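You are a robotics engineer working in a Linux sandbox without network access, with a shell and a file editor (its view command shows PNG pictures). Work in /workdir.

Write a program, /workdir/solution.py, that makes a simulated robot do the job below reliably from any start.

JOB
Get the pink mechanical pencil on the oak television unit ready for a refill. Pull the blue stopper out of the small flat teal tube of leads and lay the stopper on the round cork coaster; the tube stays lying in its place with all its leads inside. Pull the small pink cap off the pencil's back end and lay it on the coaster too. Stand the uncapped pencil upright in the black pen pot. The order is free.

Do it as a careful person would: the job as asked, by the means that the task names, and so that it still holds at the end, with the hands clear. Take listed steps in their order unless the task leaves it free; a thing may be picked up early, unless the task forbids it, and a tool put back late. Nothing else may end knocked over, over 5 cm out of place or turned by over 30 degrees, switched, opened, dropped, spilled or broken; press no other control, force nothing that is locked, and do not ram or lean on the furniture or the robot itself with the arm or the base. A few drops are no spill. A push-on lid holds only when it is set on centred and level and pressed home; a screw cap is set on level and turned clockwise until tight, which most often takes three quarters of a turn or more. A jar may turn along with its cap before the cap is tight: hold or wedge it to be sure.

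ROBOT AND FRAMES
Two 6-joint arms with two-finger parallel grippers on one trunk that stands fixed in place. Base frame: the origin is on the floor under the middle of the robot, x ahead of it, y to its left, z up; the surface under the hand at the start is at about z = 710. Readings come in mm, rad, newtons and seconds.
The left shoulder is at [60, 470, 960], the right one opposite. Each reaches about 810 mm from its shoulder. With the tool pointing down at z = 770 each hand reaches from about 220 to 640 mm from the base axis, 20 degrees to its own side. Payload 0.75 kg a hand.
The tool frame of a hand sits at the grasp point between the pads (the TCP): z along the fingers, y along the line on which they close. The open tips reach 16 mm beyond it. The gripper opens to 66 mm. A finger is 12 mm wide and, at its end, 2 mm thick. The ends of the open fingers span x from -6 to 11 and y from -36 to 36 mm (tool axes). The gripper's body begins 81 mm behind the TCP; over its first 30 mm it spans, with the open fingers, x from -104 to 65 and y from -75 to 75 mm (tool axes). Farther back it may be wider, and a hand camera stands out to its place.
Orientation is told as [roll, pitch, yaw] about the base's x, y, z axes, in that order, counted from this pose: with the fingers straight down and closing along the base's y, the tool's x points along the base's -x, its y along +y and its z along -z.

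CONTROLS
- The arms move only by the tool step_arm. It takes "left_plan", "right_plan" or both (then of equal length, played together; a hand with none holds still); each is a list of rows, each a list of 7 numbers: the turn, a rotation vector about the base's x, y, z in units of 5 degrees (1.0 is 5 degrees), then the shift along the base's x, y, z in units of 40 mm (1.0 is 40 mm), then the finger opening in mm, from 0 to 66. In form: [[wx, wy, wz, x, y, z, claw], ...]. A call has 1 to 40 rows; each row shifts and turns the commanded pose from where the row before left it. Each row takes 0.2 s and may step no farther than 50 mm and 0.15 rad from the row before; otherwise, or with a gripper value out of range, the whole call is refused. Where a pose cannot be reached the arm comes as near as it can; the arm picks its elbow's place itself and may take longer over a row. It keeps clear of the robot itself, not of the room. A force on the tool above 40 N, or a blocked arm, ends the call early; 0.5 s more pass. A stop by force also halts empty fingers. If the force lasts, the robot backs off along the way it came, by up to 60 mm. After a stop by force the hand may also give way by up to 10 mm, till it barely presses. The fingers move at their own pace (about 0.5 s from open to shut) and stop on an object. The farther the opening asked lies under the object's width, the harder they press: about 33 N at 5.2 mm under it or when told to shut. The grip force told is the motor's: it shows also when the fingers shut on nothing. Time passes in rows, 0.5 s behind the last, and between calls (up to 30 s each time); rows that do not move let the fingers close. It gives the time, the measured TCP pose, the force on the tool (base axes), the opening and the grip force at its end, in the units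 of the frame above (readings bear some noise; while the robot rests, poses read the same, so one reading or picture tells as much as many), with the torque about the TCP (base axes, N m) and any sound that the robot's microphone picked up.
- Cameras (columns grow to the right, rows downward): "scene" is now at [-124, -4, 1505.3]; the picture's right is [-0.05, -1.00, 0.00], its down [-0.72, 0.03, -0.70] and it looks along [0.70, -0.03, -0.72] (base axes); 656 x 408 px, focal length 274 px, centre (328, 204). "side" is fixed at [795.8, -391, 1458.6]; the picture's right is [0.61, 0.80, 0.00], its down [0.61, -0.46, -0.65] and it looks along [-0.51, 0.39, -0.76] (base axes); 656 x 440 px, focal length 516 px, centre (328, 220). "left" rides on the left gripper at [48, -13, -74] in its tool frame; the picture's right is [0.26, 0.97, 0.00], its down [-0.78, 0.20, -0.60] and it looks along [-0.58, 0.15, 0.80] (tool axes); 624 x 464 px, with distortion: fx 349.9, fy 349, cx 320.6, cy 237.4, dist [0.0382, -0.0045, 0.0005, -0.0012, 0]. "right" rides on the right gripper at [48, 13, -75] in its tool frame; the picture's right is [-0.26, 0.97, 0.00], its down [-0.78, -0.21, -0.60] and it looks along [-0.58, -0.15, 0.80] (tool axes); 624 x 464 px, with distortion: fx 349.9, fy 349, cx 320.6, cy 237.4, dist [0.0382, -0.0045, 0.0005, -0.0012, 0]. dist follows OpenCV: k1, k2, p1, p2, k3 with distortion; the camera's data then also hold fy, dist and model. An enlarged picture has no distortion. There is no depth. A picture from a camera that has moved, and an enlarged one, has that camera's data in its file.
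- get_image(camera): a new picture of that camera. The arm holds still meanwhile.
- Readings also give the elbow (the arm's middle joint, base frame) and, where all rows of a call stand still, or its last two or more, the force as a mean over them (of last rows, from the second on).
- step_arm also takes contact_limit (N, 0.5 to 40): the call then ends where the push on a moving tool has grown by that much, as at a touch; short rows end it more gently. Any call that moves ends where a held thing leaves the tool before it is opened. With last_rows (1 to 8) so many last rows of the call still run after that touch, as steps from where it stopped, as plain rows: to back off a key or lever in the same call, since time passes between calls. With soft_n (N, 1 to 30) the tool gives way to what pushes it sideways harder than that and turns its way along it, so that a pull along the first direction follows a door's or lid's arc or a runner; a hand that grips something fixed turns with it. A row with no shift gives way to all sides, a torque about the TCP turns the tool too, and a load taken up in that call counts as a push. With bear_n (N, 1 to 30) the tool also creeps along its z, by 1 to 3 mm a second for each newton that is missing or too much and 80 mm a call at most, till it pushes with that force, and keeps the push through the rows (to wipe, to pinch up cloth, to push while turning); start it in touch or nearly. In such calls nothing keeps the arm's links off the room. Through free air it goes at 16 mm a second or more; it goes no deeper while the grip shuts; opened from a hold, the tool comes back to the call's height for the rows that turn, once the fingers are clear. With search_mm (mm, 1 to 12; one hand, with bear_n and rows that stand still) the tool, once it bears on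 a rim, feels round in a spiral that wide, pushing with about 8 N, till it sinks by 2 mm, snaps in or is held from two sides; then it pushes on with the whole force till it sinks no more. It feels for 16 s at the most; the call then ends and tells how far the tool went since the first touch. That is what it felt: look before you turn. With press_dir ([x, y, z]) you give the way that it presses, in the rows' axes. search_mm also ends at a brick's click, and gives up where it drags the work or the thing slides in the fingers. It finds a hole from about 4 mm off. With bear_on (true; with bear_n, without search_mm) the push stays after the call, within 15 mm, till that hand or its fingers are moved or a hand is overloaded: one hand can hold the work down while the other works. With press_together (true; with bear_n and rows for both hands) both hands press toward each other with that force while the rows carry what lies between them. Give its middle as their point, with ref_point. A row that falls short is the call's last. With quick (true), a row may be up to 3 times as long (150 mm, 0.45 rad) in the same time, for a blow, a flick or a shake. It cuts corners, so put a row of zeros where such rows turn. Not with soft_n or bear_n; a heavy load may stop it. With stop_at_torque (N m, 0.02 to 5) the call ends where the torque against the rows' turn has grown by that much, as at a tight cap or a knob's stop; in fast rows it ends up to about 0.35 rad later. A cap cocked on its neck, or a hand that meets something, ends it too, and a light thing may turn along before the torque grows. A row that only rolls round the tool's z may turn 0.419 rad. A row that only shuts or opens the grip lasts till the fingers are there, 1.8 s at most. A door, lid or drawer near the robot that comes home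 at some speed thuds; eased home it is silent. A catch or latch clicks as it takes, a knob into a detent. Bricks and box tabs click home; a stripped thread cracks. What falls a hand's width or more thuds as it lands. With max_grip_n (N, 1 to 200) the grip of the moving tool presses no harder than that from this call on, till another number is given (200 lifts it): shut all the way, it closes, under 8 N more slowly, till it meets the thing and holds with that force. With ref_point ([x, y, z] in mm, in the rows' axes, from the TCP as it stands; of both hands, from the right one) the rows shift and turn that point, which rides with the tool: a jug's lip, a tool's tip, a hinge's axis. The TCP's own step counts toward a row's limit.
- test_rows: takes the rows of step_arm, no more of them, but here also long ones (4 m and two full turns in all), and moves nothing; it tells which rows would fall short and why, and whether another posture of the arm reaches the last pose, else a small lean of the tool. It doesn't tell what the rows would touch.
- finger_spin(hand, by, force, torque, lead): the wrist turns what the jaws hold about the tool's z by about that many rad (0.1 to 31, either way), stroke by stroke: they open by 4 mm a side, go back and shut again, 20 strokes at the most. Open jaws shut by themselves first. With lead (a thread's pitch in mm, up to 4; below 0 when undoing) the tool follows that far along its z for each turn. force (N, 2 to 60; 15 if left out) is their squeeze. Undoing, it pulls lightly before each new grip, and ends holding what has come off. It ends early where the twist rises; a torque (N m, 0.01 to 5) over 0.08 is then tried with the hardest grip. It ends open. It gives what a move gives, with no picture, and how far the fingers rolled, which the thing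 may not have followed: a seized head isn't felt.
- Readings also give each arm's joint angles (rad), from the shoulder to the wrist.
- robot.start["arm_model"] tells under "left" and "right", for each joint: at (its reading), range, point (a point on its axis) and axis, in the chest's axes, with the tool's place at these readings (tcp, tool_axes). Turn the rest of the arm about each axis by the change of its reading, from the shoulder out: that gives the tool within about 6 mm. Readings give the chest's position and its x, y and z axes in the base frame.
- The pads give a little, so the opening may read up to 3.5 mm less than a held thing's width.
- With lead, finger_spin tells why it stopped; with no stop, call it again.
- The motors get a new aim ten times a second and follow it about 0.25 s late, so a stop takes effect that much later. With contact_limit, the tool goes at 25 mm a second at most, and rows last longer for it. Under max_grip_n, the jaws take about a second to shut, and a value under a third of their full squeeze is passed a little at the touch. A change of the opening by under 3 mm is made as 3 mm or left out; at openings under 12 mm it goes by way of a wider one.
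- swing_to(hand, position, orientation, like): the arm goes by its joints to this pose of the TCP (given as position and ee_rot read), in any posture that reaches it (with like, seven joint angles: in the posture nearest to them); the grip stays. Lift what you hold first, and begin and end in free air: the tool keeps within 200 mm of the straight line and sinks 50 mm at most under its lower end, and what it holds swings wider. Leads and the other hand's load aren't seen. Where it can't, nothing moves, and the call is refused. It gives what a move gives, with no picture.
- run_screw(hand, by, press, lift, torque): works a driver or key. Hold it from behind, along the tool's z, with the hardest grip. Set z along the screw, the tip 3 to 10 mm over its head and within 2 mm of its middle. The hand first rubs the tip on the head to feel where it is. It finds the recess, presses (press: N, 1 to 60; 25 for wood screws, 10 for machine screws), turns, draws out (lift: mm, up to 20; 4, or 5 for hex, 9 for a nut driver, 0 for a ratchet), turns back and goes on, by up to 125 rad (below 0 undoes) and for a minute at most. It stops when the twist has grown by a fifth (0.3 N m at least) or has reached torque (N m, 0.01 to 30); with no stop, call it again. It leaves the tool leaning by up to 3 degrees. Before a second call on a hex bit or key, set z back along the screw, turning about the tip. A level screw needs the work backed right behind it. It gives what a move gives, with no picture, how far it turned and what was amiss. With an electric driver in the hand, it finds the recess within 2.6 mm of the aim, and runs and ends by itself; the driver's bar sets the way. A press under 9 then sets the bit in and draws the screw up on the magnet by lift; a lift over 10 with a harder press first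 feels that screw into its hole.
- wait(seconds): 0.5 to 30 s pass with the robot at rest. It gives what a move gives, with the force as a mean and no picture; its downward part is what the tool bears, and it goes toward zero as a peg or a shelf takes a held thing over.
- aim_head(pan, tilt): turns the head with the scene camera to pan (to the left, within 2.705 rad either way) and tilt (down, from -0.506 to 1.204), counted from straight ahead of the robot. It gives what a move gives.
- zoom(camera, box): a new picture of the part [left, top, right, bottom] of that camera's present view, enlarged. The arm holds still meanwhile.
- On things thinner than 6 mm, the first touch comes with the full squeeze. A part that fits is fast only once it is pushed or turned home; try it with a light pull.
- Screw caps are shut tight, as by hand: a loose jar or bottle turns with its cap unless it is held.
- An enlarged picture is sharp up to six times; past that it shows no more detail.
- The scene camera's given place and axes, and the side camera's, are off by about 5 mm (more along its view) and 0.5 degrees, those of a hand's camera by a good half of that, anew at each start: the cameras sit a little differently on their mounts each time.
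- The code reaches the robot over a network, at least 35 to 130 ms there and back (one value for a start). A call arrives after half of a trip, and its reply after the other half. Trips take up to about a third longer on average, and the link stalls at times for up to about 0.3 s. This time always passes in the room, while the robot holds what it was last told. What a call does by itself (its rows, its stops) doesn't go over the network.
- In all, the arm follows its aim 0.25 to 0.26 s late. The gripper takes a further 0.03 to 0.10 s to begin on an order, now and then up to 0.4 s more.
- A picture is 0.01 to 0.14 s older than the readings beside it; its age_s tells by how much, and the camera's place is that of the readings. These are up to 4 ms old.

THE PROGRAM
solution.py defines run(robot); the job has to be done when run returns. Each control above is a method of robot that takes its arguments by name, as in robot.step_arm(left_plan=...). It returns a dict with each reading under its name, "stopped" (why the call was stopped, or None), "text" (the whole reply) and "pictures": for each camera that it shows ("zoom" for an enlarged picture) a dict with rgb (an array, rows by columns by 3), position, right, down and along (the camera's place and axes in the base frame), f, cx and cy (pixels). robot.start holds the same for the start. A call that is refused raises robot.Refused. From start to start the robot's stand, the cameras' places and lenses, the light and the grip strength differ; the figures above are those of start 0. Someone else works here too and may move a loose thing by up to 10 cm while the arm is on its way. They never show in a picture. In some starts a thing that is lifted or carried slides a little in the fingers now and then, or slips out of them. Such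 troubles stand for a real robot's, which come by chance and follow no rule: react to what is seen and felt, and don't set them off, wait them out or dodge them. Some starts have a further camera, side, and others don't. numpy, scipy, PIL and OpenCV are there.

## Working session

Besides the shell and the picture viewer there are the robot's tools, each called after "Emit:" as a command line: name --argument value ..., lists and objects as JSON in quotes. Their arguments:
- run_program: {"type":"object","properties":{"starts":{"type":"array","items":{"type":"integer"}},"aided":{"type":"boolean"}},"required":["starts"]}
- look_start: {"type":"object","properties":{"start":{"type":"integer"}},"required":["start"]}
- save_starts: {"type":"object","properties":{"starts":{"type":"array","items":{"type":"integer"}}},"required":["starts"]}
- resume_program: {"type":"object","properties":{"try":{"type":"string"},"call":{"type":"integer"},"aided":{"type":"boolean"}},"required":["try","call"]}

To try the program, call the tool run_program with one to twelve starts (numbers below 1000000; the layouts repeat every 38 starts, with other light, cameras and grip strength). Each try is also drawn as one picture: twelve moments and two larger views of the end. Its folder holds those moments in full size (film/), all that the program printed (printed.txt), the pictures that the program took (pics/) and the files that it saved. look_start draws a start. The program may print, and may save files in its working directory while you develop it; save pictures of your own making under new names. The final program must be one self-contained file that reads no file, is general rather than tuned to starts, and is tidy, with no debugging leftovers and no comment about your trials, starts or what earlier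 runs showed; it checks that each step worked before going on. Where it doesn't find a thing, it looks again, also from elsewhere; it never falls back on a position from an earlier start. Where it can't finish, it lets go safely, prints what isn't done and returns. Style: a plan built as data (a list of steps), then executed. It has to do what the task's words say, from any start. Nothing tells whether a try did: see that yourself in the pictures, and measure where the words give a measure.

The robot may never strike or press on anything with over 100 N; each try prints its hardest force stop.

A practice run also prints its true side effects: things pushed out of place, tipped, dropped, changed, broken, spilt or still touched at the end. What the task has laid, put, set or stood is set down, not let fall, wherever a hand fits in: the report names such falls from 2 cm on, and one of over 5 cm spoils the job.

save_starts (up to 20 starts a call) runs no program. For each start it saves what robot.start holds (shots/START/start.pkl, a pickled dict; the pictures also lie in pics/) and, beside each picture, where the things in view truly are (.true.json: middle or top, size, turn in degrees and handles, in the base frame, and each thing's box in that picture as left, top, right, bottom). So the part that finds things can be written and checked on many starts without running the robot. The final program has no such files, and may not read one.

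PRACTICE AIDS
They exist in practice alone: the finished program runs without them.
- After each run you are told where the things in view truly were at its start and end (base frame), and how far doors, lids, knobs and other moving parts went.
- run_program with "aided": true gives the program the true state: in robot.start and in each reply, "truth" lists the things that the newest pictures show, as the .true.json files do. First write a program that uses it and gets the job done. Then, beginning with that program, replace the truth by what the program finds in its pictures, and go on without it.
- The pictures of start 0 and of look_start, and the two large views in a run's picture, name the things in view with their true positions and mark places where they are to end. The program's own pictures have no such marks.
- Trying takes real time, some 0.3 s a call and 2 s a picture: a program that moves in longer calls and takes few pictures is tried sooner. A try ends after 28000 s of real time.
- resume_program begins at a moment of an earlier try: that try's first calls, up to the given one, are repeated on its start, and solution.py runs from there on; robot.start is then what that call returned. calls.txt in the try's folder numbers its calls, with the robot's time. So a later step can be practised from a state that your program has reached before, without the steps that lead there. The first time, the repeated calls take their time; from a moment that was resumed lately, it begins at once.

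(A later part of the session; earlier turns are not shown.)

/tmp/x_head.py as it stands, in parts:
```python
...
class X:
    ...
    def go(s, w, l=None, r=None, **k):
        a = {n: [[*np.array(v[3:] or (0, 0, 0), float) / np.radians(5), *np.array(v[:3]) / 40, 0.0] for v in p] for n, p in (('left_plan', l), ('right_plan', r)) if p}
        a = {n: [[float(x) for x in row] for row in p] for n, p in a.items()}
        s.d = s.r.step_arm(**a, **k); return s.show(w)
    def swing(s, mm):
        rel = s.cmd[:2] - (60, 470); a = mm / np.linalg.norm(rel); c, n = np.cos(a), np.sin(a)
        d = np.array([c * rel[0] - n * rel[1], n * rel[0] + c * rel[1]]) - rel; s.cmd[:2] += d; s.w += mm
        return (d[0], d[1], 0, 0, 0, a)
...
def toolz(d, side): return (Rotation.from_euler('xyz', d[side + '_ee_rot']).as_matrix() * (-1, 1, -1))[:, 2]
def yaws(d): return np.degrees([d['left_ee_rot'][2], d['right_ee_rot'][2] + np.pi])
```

Emit:
resume_program --try "013_start42" --call 99

```text
start 42: the program ran to its end; ended at 161 s after 1 calls; force stops 0; side effects: lead tube/cap is still touched; picture: runs/023_start42/film.png
truly, at the start (base frame, mm): lead tube middle [415.0, 120.0, 713.0], turned -90.0 degrees; pink pencil button middle [469.0, -129.0, 715.0], slid to -0.0 (shut 0.0, open 3.0); mechanical pencil middle [470.0, -61.0, 716.0], turned 0.0 degrees; pen pot middle [590.0, -150.0, 759.0], turned -90.0 degrees; lead tube cap middle [380.0, 120.0, 713.0], turned -90.0 degrees; fine pencil lead middle [416.0, 118.0, 712.0], turned -90.0 degrees; coaster middle [560.0, 50.0, 713.0], turned -90.0 degrees; pencil cap middle [469.0, -133.0, 715.0], turned 0.0 degrees
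truly, at the end (base frame, mm): lead tube middle [417.0, 117.0, 713.0], turned -50.0 degrees; pink pencil button middle [469.0, -129.0, 715.0], slid to -0.0 (shut 0.0, open 3.0); mechanical pencil middle [470.0, -61.0, 716.0], turned 0.0 degrees; pen pot middle [590.0, -150.0, 759.0], turned -90.0 degrees; lead tube cap middle [391.0, 95.0, 713.0], turned -50.0 degrees; fine pencil lead middle [416.0, 115.0, 712.0], turned -50.0 degrees; fine pencil lead middle [415.0, 117.0, 712.0], turned -50.0 degrees; fine pencil lead middle [418.0, 116.0, 712.0], turned -50.0 degrees; fine pencil lead middle [418.0, 118.0, 712.0], turned -50.0 degrees; fine pencil lead middle [420.0, 116.0, 712.0], turned -50.0 degrees; fine pencil lead middle [417.0, 120.0, 712.0], turned -50.0 degrees; coaster middle [560.0, 50.0, 713.0], turned -90.0 degrees; paper sheet middle [730.0, -54.0, 710.0], its own corners [[621.0, 91.0, 710.0], [629.0, -206.0, 710.0], [838.0, -200.0, 710.0], [831.0, 97.0, 710.0]], 100% lying open
truly, parts that move: pink pencil button slides from 0 (shut) to 3 (open) mm: -0 at the start, -0 to -0 on the way, -0 at the end
```

```bash
cd /workdir; cat /tmp/x_head.py - > solution.py <<'E'
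def run(robot):
    x = X(robot); z = toolz(x.d, 'left')
    x.go('w40', l=[x.swing(8) for i in range(5)])
    for deg in (6, 6, 6, -18, -6, -6, -6, 18):
        r = x.go('roll %d' % deg, l=[(0, 0, 0, *(z * np.radians(np.sign(deg) * 3)))] * (abs(deg) // 3))
        print(yaws(x.d), x.d['left_torque'], x.d['right_torque'])
        if r: return
E
```

```text
(no output)
```

Emit:
resume_program --try "013_start42" --call 99

```text
start 42: the program ran to its end; ended at 170 s after 9 calls; force stops 0; side effects: lead tube was pushed out of place; lead tube is still touched; picture: runs/024_start42/film.png
truly, at the start (base frame, mm): lead tube middle [415.0, 120.0, 713.0], turned -90.0 degrees; pink pencil button middle [469.0, -129.0, 715.0], slid to -0.0 (shut 0.0, open 3.0); mechanical pencil middle [470.0, -61.0, 716.0], turned 0.0 degrees; pen pot middle [590.0, -150.0, 759.0], turned -90.0 degrees; lead tube cap middle [380.0, 120.0, 713.0], turned -90.0 degrees; fine pencil lead middle [416.0, 118.0, 712.0], turned -90.0 degrees; coaster middle [560.0, 50.0, 713.0], turned -90.0 degrees; pencil cap middle [469.0, -133.0, 715.0], turned 0.0 degrees
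truly, at the end (base frame, mm): lead tube middle [437.0, 136.0, 714.0], turned -44.0 degrees; pink pencil button middle [469.0, -129.0, 715.0], slid to -0.0 (shut 0.0, open 3.0); mechanical pencil middle [470.0, -61.0, 716.0], turned 0.0 degrees; pen pot middle [590.0, -150.0, 759.0], turned -90.0 degrees; lead tube cap middle [413.0, 112.0, 713.0], turned -44.0 degrees; fine pencil lead middle [438.0, 133.0, 713.0], turned -44.0 degrees; fine pencil lead middle [435.0, 135.0, 713.0], turned -44.0 degrees; fine pencil lead middle [435.0, 133.0, 713.0], turned -44.0 degrees; fine pencil lead middle [436.0, 132.0, 713.0], turned -44.0 degrees; fine pencil lead middle [433.0, 132.0, 713.0], turned -45.0 degrees; fine pencil lead middle [434.0, 131.0, 713.0], turned -44.0 degrees; coaster middle [560.0, 50.0, 713.0], turned -90.0 degrees; paper sheet middle [730.0, -54.0, 710.0], its own corners [[621.0, 91.0, 710.0], [629.0, -206.0, 710.0], [838.0, -200.0, 710.0], [831.0, 97.0, 710.0]], 100% lying open
truly, parts that move: pink pencil button slides from 0 (shut) to 3 (open) mm: -0 at the start, -0 to -0 on the way, -0 at the end
w40 [452.5 143.7 729.2] [ -7 -16   3] | [388.5  85.8 726.9] [6 3 0] d86.3 11.1 10.9  
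roll 6 [452.9 143.8 729.3] [ -8 -15   5] | [387.3  87.2 727.4] [ 5  6 -1] d86.7 11.2 10.9  
[34.  38.1] [0.14, 0.39, 0.18] [-0.31, -0.05, -0.12]
roll 6 [453.  143.8 729.3] [ -7 -17   4] | [385.2  89.  727.9] [ 4  6 -1] d87.2 11.7 10.9  
[28.1 38.3] [0.14, 0.34, 0.36] [-0.37, -0.15, -0.12]
roll 6 [453.5 144.3 729.6] [-16 -11   5] | [384.8  89.5 728.3] [ 6  6 -2] d87.9 12.8 10.9  
[21.6 38.3] [-0.02, -0.03, 0.51] [-0.28, -0.14, -0.09]
roll -18 [454.8 147.7 728.5] [ -6 -14   4] | [388.9  87.5 728.5] [ 7  6 -2] d89.3 11.1 10.9  
[38.6 37.9] [-0.15, 0.48, -0.15] [0.23, -0.07, 0.18]
roll -6 [454.9 148.1 728.2] [-13  -7   6] | [390.6  85.6 728.2] [8 6 0] d89.7 11.1 10.9  
[43.9 37.7] [-0.6, -0.27, -0.14] [0.44, -0.09, 0.28]
roll -6 [455.1 148.5 728.6] [ -7 -11   7] | [392.9  83.6 727.9] [8 7 0] d89.9 11.6 10.9  
[50.  37.7] [-0.54, 0.07, -0.4] [0.28, -0.13, 0.29]
roll -6 [455.2 148.9 728.9] [ -5 -12   6] | [392.8  83.1 727.5] [ 4 -1  0] d90.7 12.2 10.9  
[56.5 37.8] [-0.47, 0.13, -0.42] [0.35, -0.2, 0.36]
roll 18 [468.1 165.9 728.5] [-13   6   1] | [384.2  86.8 726.6] [ 2  6 -1] d115.3 11.1 0.0 stopped in row 6 (right hand): the held thing left the tool; the comma 
[44.6 37.9] [-0.17, -0.28, 0.13] [-0.3, 0.14, -0.23]
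```

```bash
cd /workdir && cat build.sh && wc -l src/*.py && cat src/a_head.py src/b_things.py
```

```text
#!/bin/bash
cd /workdir
python3 - "$@" <<'P'
import glob,sys
s='\n\n\n'.join(open(f).read().strip('\n') for f in sorted(glob.glob('src/*.py')))+'\n'
if 'final' not in sys.argv: s+=open('dev/tail.py').read()
for a in sys.argv[1:]:
    if a.endswith('.py'): s+=open(a).read()
compile(s,'solution.py','exec'); open('solution.py','w').write(s); print(s.count('\n'),'lines')
P
   85 src/a_head.py
   51 src/b_things.py
  279 src/c_vision.py
  195 src/d_arm.py
  102 src/e_room.py
  474 src/f_job.py
 1186 total
"""Get a mechanical pencil ready for a refill, with two soft arms that read their own pose only roughly.

The head camera maps the table top. Each hand finds its true pose by matching the wood grain in its own
camera against that map, and lines up on a thing by fitting the thing's outline just before it grips.
Lengths are in mm and angles in rad. Poses are 4 x 4 matrices in the frame of the map.
"""
from collections import Counter
from dataclasses import dataclass
from itertools import product

import cv2
import numpy as np
from scipy.spatial.transform import Rotation

TOP = 710.0
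DEG = np.pi / 180


class Trouble(Exception):
    """A step did not work out; it may be tried again after a fresh look."""


class Stopped(Trouble):
    """The robot cut a move short."""


# ---------------------------------------------------------------- poses

def shift(x=0.0, y=0.0, z=0.0):
    pose = np.eye(4)
    pose[:3, 3] = x, y, z
    return pose


def about_y(angle):
    c, s = np.cos(angle), np.sin(angle)
    return np.array([[c, 0, s, 0], [0, 1, 0, 0], [-s, 0, c, 0], [0, 0, 0, 1]])


def about_z(angle):
    c, s = np.cos(angle), np.sin(angle)
    return np.array([[c, -s, 0, 0], [s, c, 0, 0], [0, 0, 1, 0], [0, 0, 0, 1]])


def lying(x, y, heading=0.0, z=TOP):
    return shift(x, y, z) @ about_z(heading)


def heading_of(pose):
    return np.arctan2(pose[1, 0], pose[0, 0])


def on_top(pose):
    """The nearest pose that lies flat on the top."""
    return lying(pose[0, 3], pose[1, 3], heading_of(pose))


def wrap(angle):
    return (angle + np.pi) % (2 * np.pi) - np.pi


def apply(pose, points):
    return np.asarray(points) @ pose[:3, :3].T + pose[:3, 3]


def nudged(pose, twist):
    """The pose shifted by twist[:3] and turned about its own origin by twist[3:], in base axes."""
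    moved = pose.copy()
    moved[:3, :3] = Rotation.from_rotvec(twist[3:]).as_matrix() @ pose[:3, :3]
    moved[:3, 3] += twist[:3]
    return moved


def twist_between(start, end):
    return np.r_[end[:3, 3] - start[:3, 3], Rotation.from_matrix(end[:3, :3] @ start[:3, :3].T).as_rotvec()]


def distance(a, b):
    """Between the origins of two poses, seen from above."""
    return np.linalg.norm(a[:2, 3] - b[:2, 3])


norm, inverse = np.linalg.norm, np.linalg.inv


# ---------------------------------------------------------------- the things

def block(back, front, width, low, high):
    return np.array(list(product((back, front), (-width / 2, width / 2), (low, high))))


def rod(back, front, diameter, height):
    turn = np.arange(12) * np.pi / 6
    return np.array([(x, diameter / 2 * np.cos(a), height + diameter / 2 * np.sin(a))
                     for x in (back, front) for a in turn])


def row(back, front, radius):
    return tuple((x, 0, radius) for x in np.linspace(back + radius, front - radius, int((front - back) / 12) + 1))


@dataclass(frozen=True, eq=False)
class Thing:
    """Its origin is on the surface under its middle; x runs along it, toward the end that bears a cap."""
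    name: str
    height: float
    footprint: tuple            # discs as (x, y, radius)
    parts: tuple = ()           # convex pieces as (colour, corners); the first one's colour is searched for
    carry_at: tuple = (0.0,)    # where along x it may be picked up
    sides: int = 2              # from how many sides
    hold_at: float = 0.0        # where along x it is held against the pull on its cap
    pull_at: float = 0.0        # where along x its cap is gripped, clear of the seam
    seat: float = 0.0           # where along x the middle of its cap sits


TUBE = Thing("lead tube", 6.0, row(-32, 43, 6), carry_at=(-12, 0, 12), hold_at=-24, pull_at=41, seat=37.8, parts=(
    ("teal", block(-15, -4.5, 9.5, 5.9, 6)), ("teal", block(-28.5, -15, 7, 2, 5)),
    ("white", block(-4.5, 23.5, 9.5, 5.9, 6)), ("teal", block(23.5, 32, 7, 2, 5))))
STOPPER = Thing("stopper", 6.0, ((0, 0, 7),), sides=4, parts=(("blue", block(-5.4, 5.4, 11.4, 0.2, 5.8)),))
PENCIL = Thing("pencil", 11.0, row(-64, 76, 5.5), carry_at=(-25, -5, 12), hold_at=-28, pull_at=70.5, seat=69.5, parts=(
    ("pink", rod(-16.5, 49, 9.3, 5.3)), ("red", rod(-44.5, -16.5, 10.7, 5.4)), ("red", rod(49, 58.5, 9.8, 5.2))))
CAP = Thing("pencil cap", 8.0, row(-7, 7, 4), parts=(("pink", rod(-7, 6, 7.4, 4.6)),))
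COASTER = Thing("coaster", 6.0, ((0, 0, 50),))
POT = Thing("pen pot", 98.0, tuple((38 * np.cos(a), 38 * np.sin(a), 3) for a in np.arange(20) * np.pi / 10))
THINGS = TUBE, STOPPER, PENCIL, CAP, COASTER, POT
CAP_OF = {TUBE: STOPPER, PENCIL: CAP}

# The pencil against the pot: on the middle of its floor, and near its wall, where the rim keeps it from falling across.
UPRIGHT = shift(z=66.5) @ about_y(-np.pi / 2) @ shift(z=-5.3)
PROPPED = shift(-18) @ about_y(-5 * DEG) @ UPRIGHT


def seated(body):
    """The parts of the body's cap, where they are while it is on."""
    return tuple((colour, corners + (body.seat, 0, 0)) for colour, corners in CAP_OF[body].parts)
```

```bash
cd /workdir && cat src/c_vision.py
```

```text
# ---------------------------------------------------------------- seeing

MAP_X, MAP_Y = (260, 880), (-400, 400)      # the mapped part of the top, at 1 mm a cell


def blur(image, sigma):
    return cv2.GaussianBlur(image, (0, 0), sigma)


def ramp(value, low, high):
    return np.clip((value - low) / (high - low), 0, 1)


def shrunk(mask, size):
    return cv2.erode(mask.astype(np.uint8), np.ones((size, size), np.uint8)) > 0


def cells(xs, ys, z=TOP):
    return np.stack(np.broadcast_arrays(np.asarray(xs, float)[:, None], np.asarray(ys, float)[None], z), -1)


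MAP_CELLS = cells(np.arange(*MAP_X), np.arange(*MAP_Y))


def woody(rgb):
    r, g, b = np.moveaxis(rgb.astype(np.float32), -1, 0)
    return (r > 1.08 * g) & (g > 1.3 * b) & (r > 45)


def red_gain(rgb):
    """The factor on red that brings oak, with or without glare on it, to a tint of zero."""
    r, g, b = rgb[woody(rgb)].astype(np.float32).T
    return float(np.median((1.76 * g - 0.76 * b) / r))


def colour_layers(rgb, gain):
    """For each colour, +1 where a pixel shows it, -1 where it doesn't, and 0 where the black robot hides it."""
    r, g, b = np.moveaxis(blur(rgb.astype(np.float32), 0.7), -1, 0)
    oak = woody(rgb)
    r, level = r * gain, np.median(g[oak]) if oak.any() else 90.0
    r, g, b = r / level, g / level, b / level
    tint = (r - 1.76 * g + 0.76 * b) / (g + 0.12)
    pale = b / (g + 0.05)
    blue = ramp((b - np.maximum(r, g)) / (g + 0.3), 0.1, 0.3)
    warm = ramp(r - b, -0.05, 0.05) * ramp(r, 0.45, 0.6)
    red = ramp(tint, 0.6, 0.9) * warm
    pink = ramp(tint, 0.11, 0.2) * warm * ramp(pale, 0.6, 0.72) * (1 - red)
    teal = ramp(-tint, 0.1, 0.2) * ramp(g, 0.3, 0.42) * (1 - blue)
    plain = np.clip(1 - blue - red - pink - teal, 0, 1)
    white = plain * ramp(pale, 0.68, 0.8) * ramp(g, 0.85, 1.1)
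    seen = np.maximum(ramp(r, 0.55, 0.75), 1 - plain)
    speckle = blur(np.abs(g - blur(g, 2.5)), 5) / blur(g, 5)
    cork = (ramp(blur(pale, 2), 0.44, 0.52) * ramp(blur(tint, 2), -0.02, 0.04) * ramp(speckle, 0.02, 0.035)
            * ramp(-blur(pale, 2), -0.85, -0.78) * seen)
    layers = {"blue": 2 * blue - seen, "red": 2 * red - seen, "pink": 2 * pink + red - seen,
              "teal": 2 * teal + 0.7 * white - seen, "white": 2 * white + 0.3 * teal - seen, "cork": 2 * cork - seen,
              "black": 1 - 2 * seen, "plain": plain * seen, "oak": plain * seen * (1 - white) * (1 - cork),
              "light": np.log(r + 0.1)}
    return {name: layer.astype(np.float32) for name, layer in layers.items()}


def camera_pose(picture):
    pose = shift(*picture["position"])
    pose[:3, :3] = Rotation.from_matrix(np.column_stack([picture[k] for k in ("right", "down", "along")])).as_matrix()
    return pose


class View:
    """A picture, its colours and the pose of its camera."""

    def __init__(self, picture, gain):
        self.picture, self.pose, self.layers = picture, camera_pose(picture), colour_layers(picture["rgb"], gain)

    def project(self, points):
        """Columns and rows of points; those beside or behind the camera land far outside the picture."""
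        p = self.picture
        x, y, z = np.moveaxis(apply(inverse(self.pose), points), -1, 0)
        x, y = (np.clip(v / np.maximum(z, 1.0), -2, 2) for v in (x, y))
        if p.get("dist") is not None:
            k1, k2, p1, p2, _ = p["dist"]
            rr = x * x + y * y
            stretch = 1 + k1 * rr + k2 * rr * rr
            x, y = (x * stretch + 2 * p1 * x * y + p2 * (rr + 2 * x * x),
                    y * stretch + 2 * p2 * x * y + p1 * (rr + 2 * y * y))
        return ((p["cx"] - 0.5 + p["f"] * x).astype(np.float32),
                (p["cy"] - 0.5 + p.get("fy", p["f"]) * y).astype(np.float32))

    def sample(self, points, *names):
        """The layers at a grid of points, and last a mask of the points that the picture shows."""
        u, v = self.project(points)
        rows, columns = self.picture["rgb"].shape[:2]
        shown = (u > 1) & (u < columns - 2) & (v > 1) & (v < rows - 2)
        return [cv2.remap(self.layers[name], u, v, cv2.INTER_LINEAR) * shown for name in names] + [shown]

    def match(self, parts, poses):
        """For each pose, the colour evidence within the parts' outlines, as a share of their area.

        The evidence is summed along each outline by Green's theorem, from running sums of the picture's rows.
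        """
        total, area = np.zeros(len(poses)), 1e-6
        usual = poses[len(poses) // 2]
        for colour, corners in parts:
            key = "sum of " + colour
            if key not in self.layers:
                layer = self.layers[colour].copy()
                layer[[0, -1]] = 0
                self.layers[key] = np.cumsum(layer, axis=1) - layer / 2
            flat = np.column_stack(self.project(apply(usual, corners)))
            ring = corners[cv2.convexHull(flat, returnPoints=False)[:, 0]]
            area += cv2.contourArea(cv2.convexHull(flat))
            outline = np.vstack([np.linspace(a, b, int(norm(b - a) / 1.2) + 1, endpoint=False)
                                 for a, b in zip(ring, np.roll(ring, -1, axis=0))])
            u, v = self.project(outline @ poses[:, :3, :3].transpose(0, 2, 1) + poses[:, None, :3, 3])
            edge, middle = (cv2.remap(self.layers[key], columns, v, cv2.INTER_LINEAR, borderMode=cv2.BORDER_REPLICATE)
                            for columns in (u, np.zeros_like(u) + u.mean(axis=1, keepdims=True)))
            total += ((edge - middle) * (np.roll(v, -1, axis=1) - np.roll(v, 1, axis=1))).sum(axis=1) / 2
        return total / area

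    def share_shown(self, parts, pose):
        """How much of the parts' outlines lies within the picture."""
        rows, columns = self.picture["rgb"].shape[:2]
        frame = np.float32([(0, 0), (columns, 0), (columns, rows), (0, rows)])
        outlines = [cv2.convexHull(np.column_stack(self.project(apply(pose, corners)))) for _, corners in parts]
        inside = sum(cv2.intersectConvexConvex(outline, frame)[0] for outline in outlines)
        return inside / (sum(map(cv2.contourArea, outlines)) + 1e-6)

    def fit(self, parts, place, spans):
        """The pose place(a, b, c) that matches best, with a, b and c searched within their spans; and its match."""
        grid = np.array(list(product(np.linspace(-1, 1, 7), repeat=3)))
        best, spans = np.zeros(3), np.array(spans, float)
        for _ in range(5):
            tried = best + grid * spans
            matches = self.match(parts, np.array([place(*values) for values in tried]))
            pick = np.argmax(matches - 1e-4 * norm(grid, axis=1))
            best, spans = tried[pick], spans * 0.42
        return place(*best), matches[pick]

    def locate(self, parts, guess, span=8.0, turn=12 * DEG):
        """Fits a lying thing near a guess."""
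        return self.fit(parts, lambda x, y, a: guess @ shift(x, y) @ about_z(a), (span, span, turn))

    def take_out(self, corners, *colours):
        """Rubs these colours out within the outline of some corners; gives how many square mm showed them."""
        outline = cv2.convexHull(np.column_stack(self.project(corners))).astype(np.int32)
        inside = cv2.fillConvexPoly(np.zeros(self.picture["rgb"].shape[:2], np.uint8), outline, 1) > 0
        pixels = sum((self.layers[colour][inside] > 0.3).sum() for colour in colours)
        for colour in colours:
            self.layers[colour][inside] = -1
            self.layers.pop("sum of " + colour, None)
        return pixels * (norm(corners.mean(axis=0) - self.pose[:3, 3]) / self.picture["f"]) ** 2

    def blobs(self, colour, z):
        """The largest patches of a colour that have the plain top round them, as poses that point along them."""
        layer, plain, shown = self.sample(MAP_CELLS + (0, 0, z - TOP), colour, "plain")
        mask = (layer > 0.3).astype(np.uint8)
        count, labels = cv2.connectedComponents(cv2.morphologyEx(mask, cv2.MORPH_CLOSE, np.ones((5, 5), np.uint8)))
        sizes = np.bincount(labels[mask > 0], minlength=count)
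        found = []
        for label in np.argsort(-sizes)[:min((sizes >= 20).sum(), 15)]:
            around = shown & shrunk(labels != label, 7) & ~shrunk(labels != label, 25)
            if plain[around].sum() > 0.55 * around.sum():
                points = MAP_CELLS[labels == label][:, :2]
                long_way = np.linalg.eigh(np.cov(points.T))[1][:, 1]
                found.append(lying(*points.mean(axis=0), np.arctan2(long_way[1], long_way[0])))
        return found[:5]

    def search(self, parts, turn=20 * DEG):
        """Fits of a lying thing, anywhere in the picture, as (pose, match)."""
        colour, corners = parts[0]
        x, _, z = corners.mean(axis=0)
        return [self.locate(parts, blob @ about_z(way) @ shift(-x), turn=turn)
                for blob in self.blobs(colour, TOP + z) for way in (0, np.pi)]


def grain(light, mask, sigma):
    """The brightness pattern of about this size, from the masked cells alone."""
    weight = mask.astype(np.float32)
    fine, coarse = (blur(light * weight, s) / (blur(weight, s) + 1e-4) for s in (sigma, 4 * sigma))
    return fine - coarse


class TableMap:
    """The top seen from above, put together from the head camera's views."""

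    def __init__(self, views):
        self.views = views
        self.light, self.oak, self.cork, self.black, self.shown = self.merged(TOP, "light", "oak", "cork", "black")

    def merged(self, z, *names):
        samples = [view.sample(MAP_CELLS + (0, 0, z - TOP), *names) for view in self.views]
        weights = [cv2.distanceTransform(sample[-1].astype(np.uint8), cv2.DIST_L2, 3) for sample in samples]
        total = sum(weights)
        return [sum(sample[i] * weight for sample, weight in zip(samples, weights)) / np.maximum(total, 1e-3)
                for i in range(len(names))] + [total > 0]

    @staticmethod
    def ringed(layer, inner, outer):
        """At each cell, the layer's mean over a ring around it."""
        radius = np.hypot(*np.mgrid[-outer:outer + 1, -outer:outer + 1])
        ring = ((radius >= inner) & (radius <= outer)).astype(np.float32)
        return cv2.filter2D(layer, -1, ring / ring.sum(), borderType=cv2.BORDER_CONSTANT)

    @staticmethod
    def peak(score):
        cell = np.unravel_index(np.argmax(score), score.shape)
        return lying(*MAP_CELLS[cell][:2]), score[cell]

    def find_coaster(self):
        cork, _ = self.merged(TOP + 5, "cork")
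        return self.peak((self.ringed(cork, 0, 49) - self.ringed(cork, 53, 62)) / 2)

    def find_pot(self):
        """A black floor under a black rim that stands out from what lies on both sides of it."""
        light, _ = self.merged(TOP + POT.height - 2, "light")
        rim = np.minimum(self.ringed(light, 30, 34), self.ringed(light, 43, 46)) - self.ringed(light, 37, 40)
        return self.peak(np.clip(self.ringed(self.black, 0, 38), 0, 1) * rim)

    def align(self, view, tip, sigmas):
        """Moves a hand's view until its grain matches the map's.

        Gives the fingertip pose that goes with it, the match, and the covariance of that pose.
        """
        mount = inverse(tip) @ view.pose
        eye = view.pose[:3, 3]
        near = norm(MAP_CELLS[::4, ::4] - eye, axis=2) < min(3.0 * (eye[2] - TOP), 420)
        rows, columns = np.nonzero(view.sample(MAP_CELLS[::4, ::4])[0] & near)
        if len(rows) < 150:
            return tip, 0.0, None
        window = np.s_[4 * rows.min():4 * rows.max(), 4 * columns.min():4 * columns.max()]
        near = norm(MAP_CELLS[window] - eye, axis=2) < min(3.0 * (eye[2] - TOP), 420)
        for sigma in sigmas:
            step = 2 if sigma > 2 else 1
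            points, mapped, usable, bare = (a[window][::step, ::step] for a in (
                MAP_CELLS, self.light, self.shown & (self.black < 0), self.oak > 0.6))
            for _ in range(5):
                light, oak, black, shown = view.sample(points, "light", "oak", "black")
                mask = shown & usable & near[::step, ::step] & (black < 0)
                mask = shrunk(mask if sigma > 3 else mask & bare & (oak > 0.6), 5)
                inner = shrunk(mask, 3)
                if inner.sum() * step ** 2 < 1500:
                    return tip, 0.0, None
                here, there = grain(light, mask, sigma / step), grain(mapped, mask, sigma / step)
                here *= there[inner].std() / here[inner].std()
                gx, gy = (slope[inner] for slope in np.gradient((here + there) / 2, step))
                ray = points[inner] - view.pose[:3, 3]
                slope = np.column_stack([gx, gy, -(gx * ray[:, 0] + gy * ray[:, 1]) / ray[:, 2]])
                jacobian = np.hstack([slope, np.cross(points[inner] - tip[:3, 3], slope)])
                error = (here - there)[inner]
                weight = 1 / (1 + (error / (2 * error.std())) ** 2)
                normal = jacobian.T @ (jacobian * weight[:, None])
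                damping = np.diag([1, 1, 1, 1e4, 1e4, 1e4]) * np.trace(normal[:3, :3]) * (1e-3 if sigma > 3 else 1e-5)
                tip = nudged(tip, np.linalg.solve(normal + damping, jacobian.T @ (error * weight)))
                view.pose = tip @ mount
        return tip, np.corrcoef(here[inner], there[inner])[0, 1], 150 * error.var() * inverse(normal + damping)


def fingertip_mount(views, mount, opening):
    """The camera's pose against the fingertips, corrected by where the fingers' corners show in these views."""
    xs, ys = np.arange(-12, 20, 0.1), np.arange(-9, 9, 0.1)
    corners, aims = [], []
    for side in (-1, 1):
        points = cells(xs, side * (opening / 2 + ys), 0.0)
        lights = []
        for view in views:
            view.pose = mount
            lights.append(np.exp(view.sample(points, "light")[0]))
        light = np.max(lights, axis=0)
        finger = light < (np.percentile(light, 5) + np.median(light[:, :20])) / 2
        _, labels, stats, _ = cv2.connectedComponentsWithStats(finger.astype(np.uint8))
        finger = labels == 1 + np.argmax(stats[1:, cv2.CC_STAT_AREA])
        top = np.nonzero(finger.sum(axis=1) > 8)[0].max()
        inner = np.median(np.argmax(finger[max(top - 70, 0):max(top - 20, 1)], axis=1))
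        corners.append((xs[top], side * (opening / 2 + ys[int(inner)]), 0.0))
        aims.append((4.8, side * opening / 2, 0.0))
    corners, aims, eye = np.array(corners), np.array(aims), mount[:3, 3]
    scale = opening / norm(corners[1] - corners[0])
    return shift(*(aims.mean(axis=0) - scale * (corners.mean(axis=0) - eye) - eye)) @ mount
```

```bash
cd /workdir && cat src/d_arm.py src/e_room.py
```

```text
# ---------------------------------------------------------------- the arms

FINGERTIPS = shift(3.3, 0, 16)      # midway between the fingers' ends, in the tool frame
WIDE, AJAR, SHUT = 66.0, 30.0, 0.0

# Joints: shoulder swing, upper arm from upright, elbow from straight, forearm roll, wrist bend, wrist roll.
LOWEST = np.array([-3.0, -1.5, 0.68, -2.6, 0.2, -2.85])
HIGHEST = np.array([3.0, 1.39, 2.8, 2.6, 2.1, 2.85])
STRAIGHTEST = 0.67      # with a straighter elbow, the joints' friction alone reads as a force that stops the arm
PLAY = np.array([2, 23, 7, 3, 4, 3]) / 1000     # how far friction holds each joint short of its aim

# Errors of the readings: the joints' zeros, then shift and turn of the base, then those of the hand.
FIRST_DOUBT = np.repeat([0.05, 0.05, 10, 0.006, 2.5, 0.006], 3)
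BACKLASH = np.repeat([0.003, 0.012, 0, 0, 0, 0], 3)


@dataclass
class Load:
    thing: Thing
    held: np.ndarray        # the fingertips' pose against the thing
    taken_at: np.ndarray    # their pose when they took it


class Arm:
    """One arm. It learns how far its joints sag under its aim, and how far its readings are off."""

    def __init__(self, robot, side, readings):
        self.robot, self.side, self.readings = robot, side, readings
        model = readings["arm_model"][side]
        shoulder, elbow, wrist, tool = np.array([*model["point"][1:6:2], model["tcp"]]) + readings["chest position"]
        self.shoulder, self.links = shoulder, (norm(elbow - shoulder), norm(wrist - elbow), norm(tool - wrist))
        self.aim, self.claw = self.read_tool(), WIDE
        self.sag, self.play, self.way = np.zeros(6), PLAY, np.zeros(6)
        self.errors, self.doubt, self.last_seen = np.zeros(18), np.diag(FIRST_DOUBT ** 2), self.joints
        self.mount = inverse(self.tips) @ camera_pose(readings["pictures"][side])
        self.gain, self.other, self.load = 1.0, None, None

    def read_tool(self):
        tool = shift(*self.readings[self.side + "_position"])
        tool[:3, :3] = Rotation.from_euler("xyz", self.readings[self.side + "_ee_rot"]).as_matrix() * (-1, 1, -1)
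        return tool

    @property
    def joints(self):
        return self.joints_of(self.read_tool()[None])[0]

    @property
    def tips(self):
        return self.tips_at(self.joints)

    @property
    def opening(self):
        return self.readings[self.side + "_opening"]

    def tool_at(self, q):
        upper, fore, hand = self.links
        return (shift(*self.shoulder) @ about_z(q[0]) @ about_y(q[1]) @ shift(z=upper) @ about_y(q[2]) @ shift(z=fore)
                @ about_z(q[3]) @ about_y(q[4]) @ about_z(q[5]) @ shift(z=hand))

    def joints_of(self, tools, straightest=0.0):
        upper, fore, hand = self.links
        wrist = tools[:, :3, 3] - hand * tools[:, :3, 2] - self.shoulder
        span, swing = norm(wrist, axis=1), np.arctan2(wrist[:, 1], wrist[:, 0])
        bend = np.arccos(np.clip((span ** 2 - upper ** 2 - fore ** 2) / (2 * upper * fore), -1, np.cos(straightest)))
        slope = np.arccos(wrist[:, 2] / span) - np.arctan2(fore * np.sin(bend), upper + fore * np.cos(bend))
        turn = Rotation.from_euler("ZY", np.column_stack([swing, slope + bend])).as_matrix().transpose(0, 2, 1)
        turn = turn @ tools[:, :3, :3]
        return np.column_stack([swing, slope, bend, np.arctan2(turn[:, 1, 2], turn[:, 0, 2]),
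                                np.arccos(np.clip(turn[:, 2, 2], -1, 1)), np.arctan2(turn[:, 2, 1], -turn[:, 2, 0])])

    def tips_at(self, q, change=0.0):
        """Where the fingertips truly are when the joints read q."""
        zeros, base, hand = np.split(self.errors + change, 3)
        return nudged(np.eye(4), base) @ self.tool_at(q + zeros) @ nudged(FINGERTIPS, hand)

    def joints_to(self, tips):
        """What the joints read when the fingertips truly are at these poses, or as near as they may reach."""
        zeros, base, hand = np.split(self.errors, 3)
        tools = inverse(nudged(np.eye(4), base)) @ np.reshape(tips, (-1, 4, 4)) @ inverse(nudged(FINGERTIPS, hand))
        return self.joints_of(tools, STRAIGHTEST + zeros[2]) - zeros

    def learn(self, seen, covariance):
        """A Kalman step on the readings' errors, from a sighting of the fingertips' pose."""
        q, before = self.joints, self.errors
        doubt = self.doubt + np.diag(BACKLASH ** 2) * min(0.1 + norm(q - self.last_seen), 1.0)
        noise = covariance + np.diag(np.repeat([0.3, 0.002], 3) ** 2)
        for _ in range(3):
            tips = self.tips_at(q)
            slope = np.column_stack([twist_between(tips, self.tips_at(q, 1e-4 * way)) for way in np.eye(18)]) / 1e-4
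            gain = doubt @ slope.T @ inverse(slope @ doubt @ slope.T + noise)
            self.errors = before + gain @ (twist_between(tips, seen) + slope @ (self.errors - before))
        self.doubt, self.last_seen = doubt - gain @ slope @ doubt, q

    def view(self):
        view = View(self.robot.get_image(camera=self.side)["pictures"][self.side], self.gain)
        view.pose = self.tips @ self.mount
        return view

    def route(self, start, end, pace):
        """Joint steps of about pace mm along the straight line, or joint by joint where the wrist can't follow that."""
        first, last = self.joints_to([start, end])
        twist = twist_between(start, end)
        count = int(max(norm(twist[:3]), 250 * norm(twist[3:]), 200 * np.abs(last - first).max()) / pace) + 1
        shares = np.linspace(0, 1, count + 1)[:, None]
        path = self.joints_to([nudged(start, step) for step in shares * twist])
        if np.abs(np.diff(path, axis=0)).max() > 0.3 or path[:, 4].min() < 0.15 or np.abs(path).max() > 2.95:
            path = first + shares * (last - first)
        return np.clip(path[1:], LOWEST - 0.08, HIGHEST + 0.02)

    def send(self, aims, claws=None):
        """Runs one row, or more where the step is long, for each of these joint aims."""
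        rows = []
        for q, claw in zip(aims, claws or [self.claw] * len(aims)):
            twist = twist_between(self.aim, self.tool_at(q))
            count = int(max(norm(twist[:3]) / 48, norm(twist[3:]) / 0.14)) + 1
            rows += [[*(twist[3:] / (5 * DEG) / count).tolist(), *(twist[:3] / 40 / count).tolist(), claw]] * count
            self.aim, self.claw = self.tool_at(q), claw
        for first in range(0, len(rows), 40):
            self.readings.update(self.robot.step_arm(**{self.side + "_plan": rows[first:first + 40]}))
            if self.readings["stopped"]:
                self.aim, self.other.aim = self.read_tool(), self.other.read_tool()
                raise Stopped(self.readings["stopped"])

    def follow(self, path, free=True):
        """Leads each joint by its play, then eases off so that it doesn't creep on.

        In free air, what a joint falls short is put down to its sag, or to its play if it has just turned back.
        """
        start, way, aims = self.joints, np.zeros(6), []
        for before, q in zip([start, *path], path):
            way = np.where(np.abs(q - before) > 0.001, np.sign(q - before), way)
            aims.append(q - self.sag + self.play * way)
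        self.send(aims + [aims[-1]] * 2 + [path[-1] - self.sag])
        if free:
            miss, move = self.joints - path[-1], np.abs(path[-1] - start)
            turned_back = (way * self.way < 0) & (move > 0.004) & (move.max() < 0.08)
            play = np.clip(self.play - 0.35 * miss * way * turned_back, 0.75 * PLAY, 1.5 * PLAY)
            self.sag, self.play = self.sag + miss + (play - self.play) * way, play
        self.way = np.where(way == 0, self.way, way)

    def glide(self, end, pace=10.0, steps=3):
        """Moves the fingertips to a pose, in stretches of so many steps; slower if friction stops the outstretched arm."""
        for slower in (1, 2, 4):
            path = self.route(self.tips, end, pace / slower)
            try:
                for stretch in np.array_split(path, -(-len(path) // steps)):
                    self.follow(stretch)
                return
            except Stopped as stop:
                if "force" not in str(stop) or self.joints[2] > 1.0 or slower == 4:
                    raise

    def settle(self, end, within, tries=4):
        """Moves to a pose and makes up for what it fell short."""
        for _ in range(tries):
            self.glide(end)
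            miss = twist_between(self.tips, end)
            if norm(miss[:3]) < within and norm(miss[3:]) < within * DEG:
                return

    def come_down(self, end):
        """Down to a pose at a surface. If the surface stops the hand a little early, that is no sag."""
        self.glide(shift(z=8) @ end)
        sag, play = self.sag, self.play
        self.settle(end, 1.4, 3)
        if self.tips[2, 3] > end[2, 3] + 0.7:
            self.sag, self.play = sag, play

    def feel_down(self, depth):
        """Lowers the hand in small steps till it lags, as at a touch, and takes the pressure off again."""
        start = self.tips
        for lower in range(3, depth + 1, 3):
            self.follow(self.joints_to(shift(z=-lower) @ start), free=False)
            if self.tips[2, 3] > start[2, 3] - lower + 3.5:
                break
        self.follow([self.joints], free=False)

    def set_claw(self, *claws):
        self.send([self.joints_of(self.aim[None])[0]] * len(claws), claws)

    def shut(self):
        """A thing that turns square between the fingers may be reported as lost; the opening tells whether it is."""
        try:
            self.set_claw(18.0, 14.0, 10.0, SHUT, SHUT)
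        except Stopped:
            self.set_claw(SHUT, SHUT)

    @property
    def is_holding(self):
        return self.claw == SHUT and 2.5 < self.opening < 17

    def along_reach(self, poses):
        """The share of a pull along each pose's x that runs toward or away from the shoulder."""
        reach = poses[..., :2, 3] - self.shoulder[:2]
        return np.abs((reach * poses[..., :2, 0]).sum(axis=-1)) / norm(reach, axis=-1)
# ---------------------------------------------------------------- choosing poses

DOWN = np.diag([1.0, -1.0, -1.0, 1.0])
LEANS = np.array([-50, -43, -35, -25, -12, 0, 12, 21, 28, 34, 40]) * DEG
SKEWS = np.array([0, -12, 12, -24, 24]) * DEG
ALL_ROUND = np.arange(24) * 15 * DEG
MIDDLE = lying(400, 0)      # both hands reach this spot with ease

# The hand as balls (x, y, z, radius) in the fingertips' frame: fingers, rail, camera, bracket and wrist.
FINGERS = np.array([(0, side * y, z, radius) for side in (-1, 1)
                    for y, z, radius in ((14, -6, 6), (18, -22, 10), (22, -45, 16), (26, -75, 24))], float)
PALM = np.array([(x, y, -115, 26) for x in (-17, 17) for y in (-57, -19, 19, 57)]
                + [(52, -15, -100, 16), (52, 15, -100, 16), (-86, 0, -115, 30), (-55, 0, -125, 26),
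                   (0, 0, -165, 42), (0, 0, -216, 42)], float)
HAND = np.vstack([FINGERS, PALM])

# What stands in the way is told as upright posts (x, y, top, radius).
PLATFORM = np.array([[-9780, 0, 840, 10000]], float)
TABLE = np.array([[0, 0, TOP + 6, 10000]], float)


def posts_of(thing, pose):
    discs = np.array(thing.footprint, float)
    return np.column_stack([apply(pose, discs * (1, 1, 0) + (0, 0, thing.height)), discs[:, 2]])


def balls_of(thing, pose=np.eye(4)):
    discs = np.array(thing.footprint, float)
    return np.column_stack([apply(pose, discs * (1, 1, 0) + (0, 0, thing.height / 2)), discs[:, 2]])


def placed(balls, poses):
    return balls[:, :3] @ poses[:, :3, :3].transpose(0, 2, 1) + poses[:, None, :3, 3]


def squeeze(room):
    """The cost of having only this share of the room that is wanted."""
    return np.where(room > 0.15, 8 * np.clip(1 - room, 0, 1) ** 2, np.inf)


def crowding(balls, poses, posts):
    """For each pose of the balls, the cost of their nearness to the posts. Tall posts are given more room."""
    centres, room = placed(balls, poses), np.ones(len(poses))
    for x, y, top, radius in posts:
        beside = np.maximum(np.hypot(centres[..., 0] - x, centres[..., 1] - y) - radius, 0)
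        gap = np.hypot(beside, np.maximum(centres[..., 2] - top, 0)) - balls[:, 3]
        room = np.minimum(room, gap.min(axis=1) / min(top - TOP + 6, 28))
    return squeeze(room)


def strain(joints):
    """For each posture, the cost of its nearness to the joints' limits."""
    room = np.minimum(joints - LOWEST, HIGHEST - joints) / (0.2, 0.15, 0.32, 0.5, 0.35, 0.3)
    return np.where(room.min(axis=1) > 0, 3 * (np.clip(1 - room, 0, 1) ** 2).sum(axis=1), np.inf)


def grip_pose(along, facing, lean):
    """The fingertips against a lying thing, just over the surface. The hand's camera faces a way and is raised by lean."""
    return shift(along, 0, 0.5 + 5 * abs(np.sin(lean))) @ about_z(facing) @ about_y(-lean) @ DOWN


def grips_at(alongs, sides=2, skews=(0.0,)):
    return np.array([grip_pose(along, skew + 2 * np.pi * side / sides, lean)
                     for skew in skews for along in alongs for side in range(sides) for lean in LEANS])


def backed_off(tips, length):
    """Straight up from a grip, or back along the fingers where the camera would lose sight of the thing."""
    return shift(z=length) @ tips if tips[2, 0] > 0 else tips @ shift(z=-length)


def mismatch(thing, grips, holds):
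    """The cost of taking a thing with each grip and setting it down as if held in each of these ways.

    A grip that is askew turns the thing square to the fingers as they shut. A cap may be set down on its edge.
    """
    skew = np.arccos(np.clip(grips[:, :3, 1] @ holds[:, :3, 1].T, -1, 1))
    tilt = np.abs(np.arcsin(grips[:, None, 2, 0]) - np.arcsin(holds[:, 2, 0]))
    allowed = (grips[:, None, 0, 3] == holds[:, 0, 3]) & (skew < 25 * DEG) & (tilt < (1 if thing in CAP_OF else 45) * DEG)
    return np.where(allowed, 6 * skew + 2 * (tilt / (35 * DEG)) ** 2, np.inf)


def turning(joints, later):
    return 0.15 * ((later - joints) ** 2).sum(axis=-1)


def poor_sight(grips):
    """The cost of a low camera, which sees the top at a flat angle."""
    return np.interp(np.arcsin(grips[:, 2, 0]) / DEG, (-50, -35, -25, -12, 0, 20), (10, 5, 1.6, 0.4, 0.1, 0))


def spots_round(pose, reach, spacing, turns):
    """Lying poses on a grid round this one, at each of these turns from it."""
    steps = np.arange(-reach, reach + 1, spacing)
    return np.array([shift(x, y) @ pose @ about_z(turn) for x in steps for y in steps for turn in turns
                     if np.hypot(x, y) <= reach])


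def offsets(spots, pose):
    """How far each spot is shifted and how far it is turned from a pose."""
    turned = wrap(np.arctan2(spots[:, 1, 0], spots[:, 0, 0]) - heading_of(pose))
    return norm(spots[:, :2, 3] - pose[:2, 3], axis=1), np.abs(turned)
```

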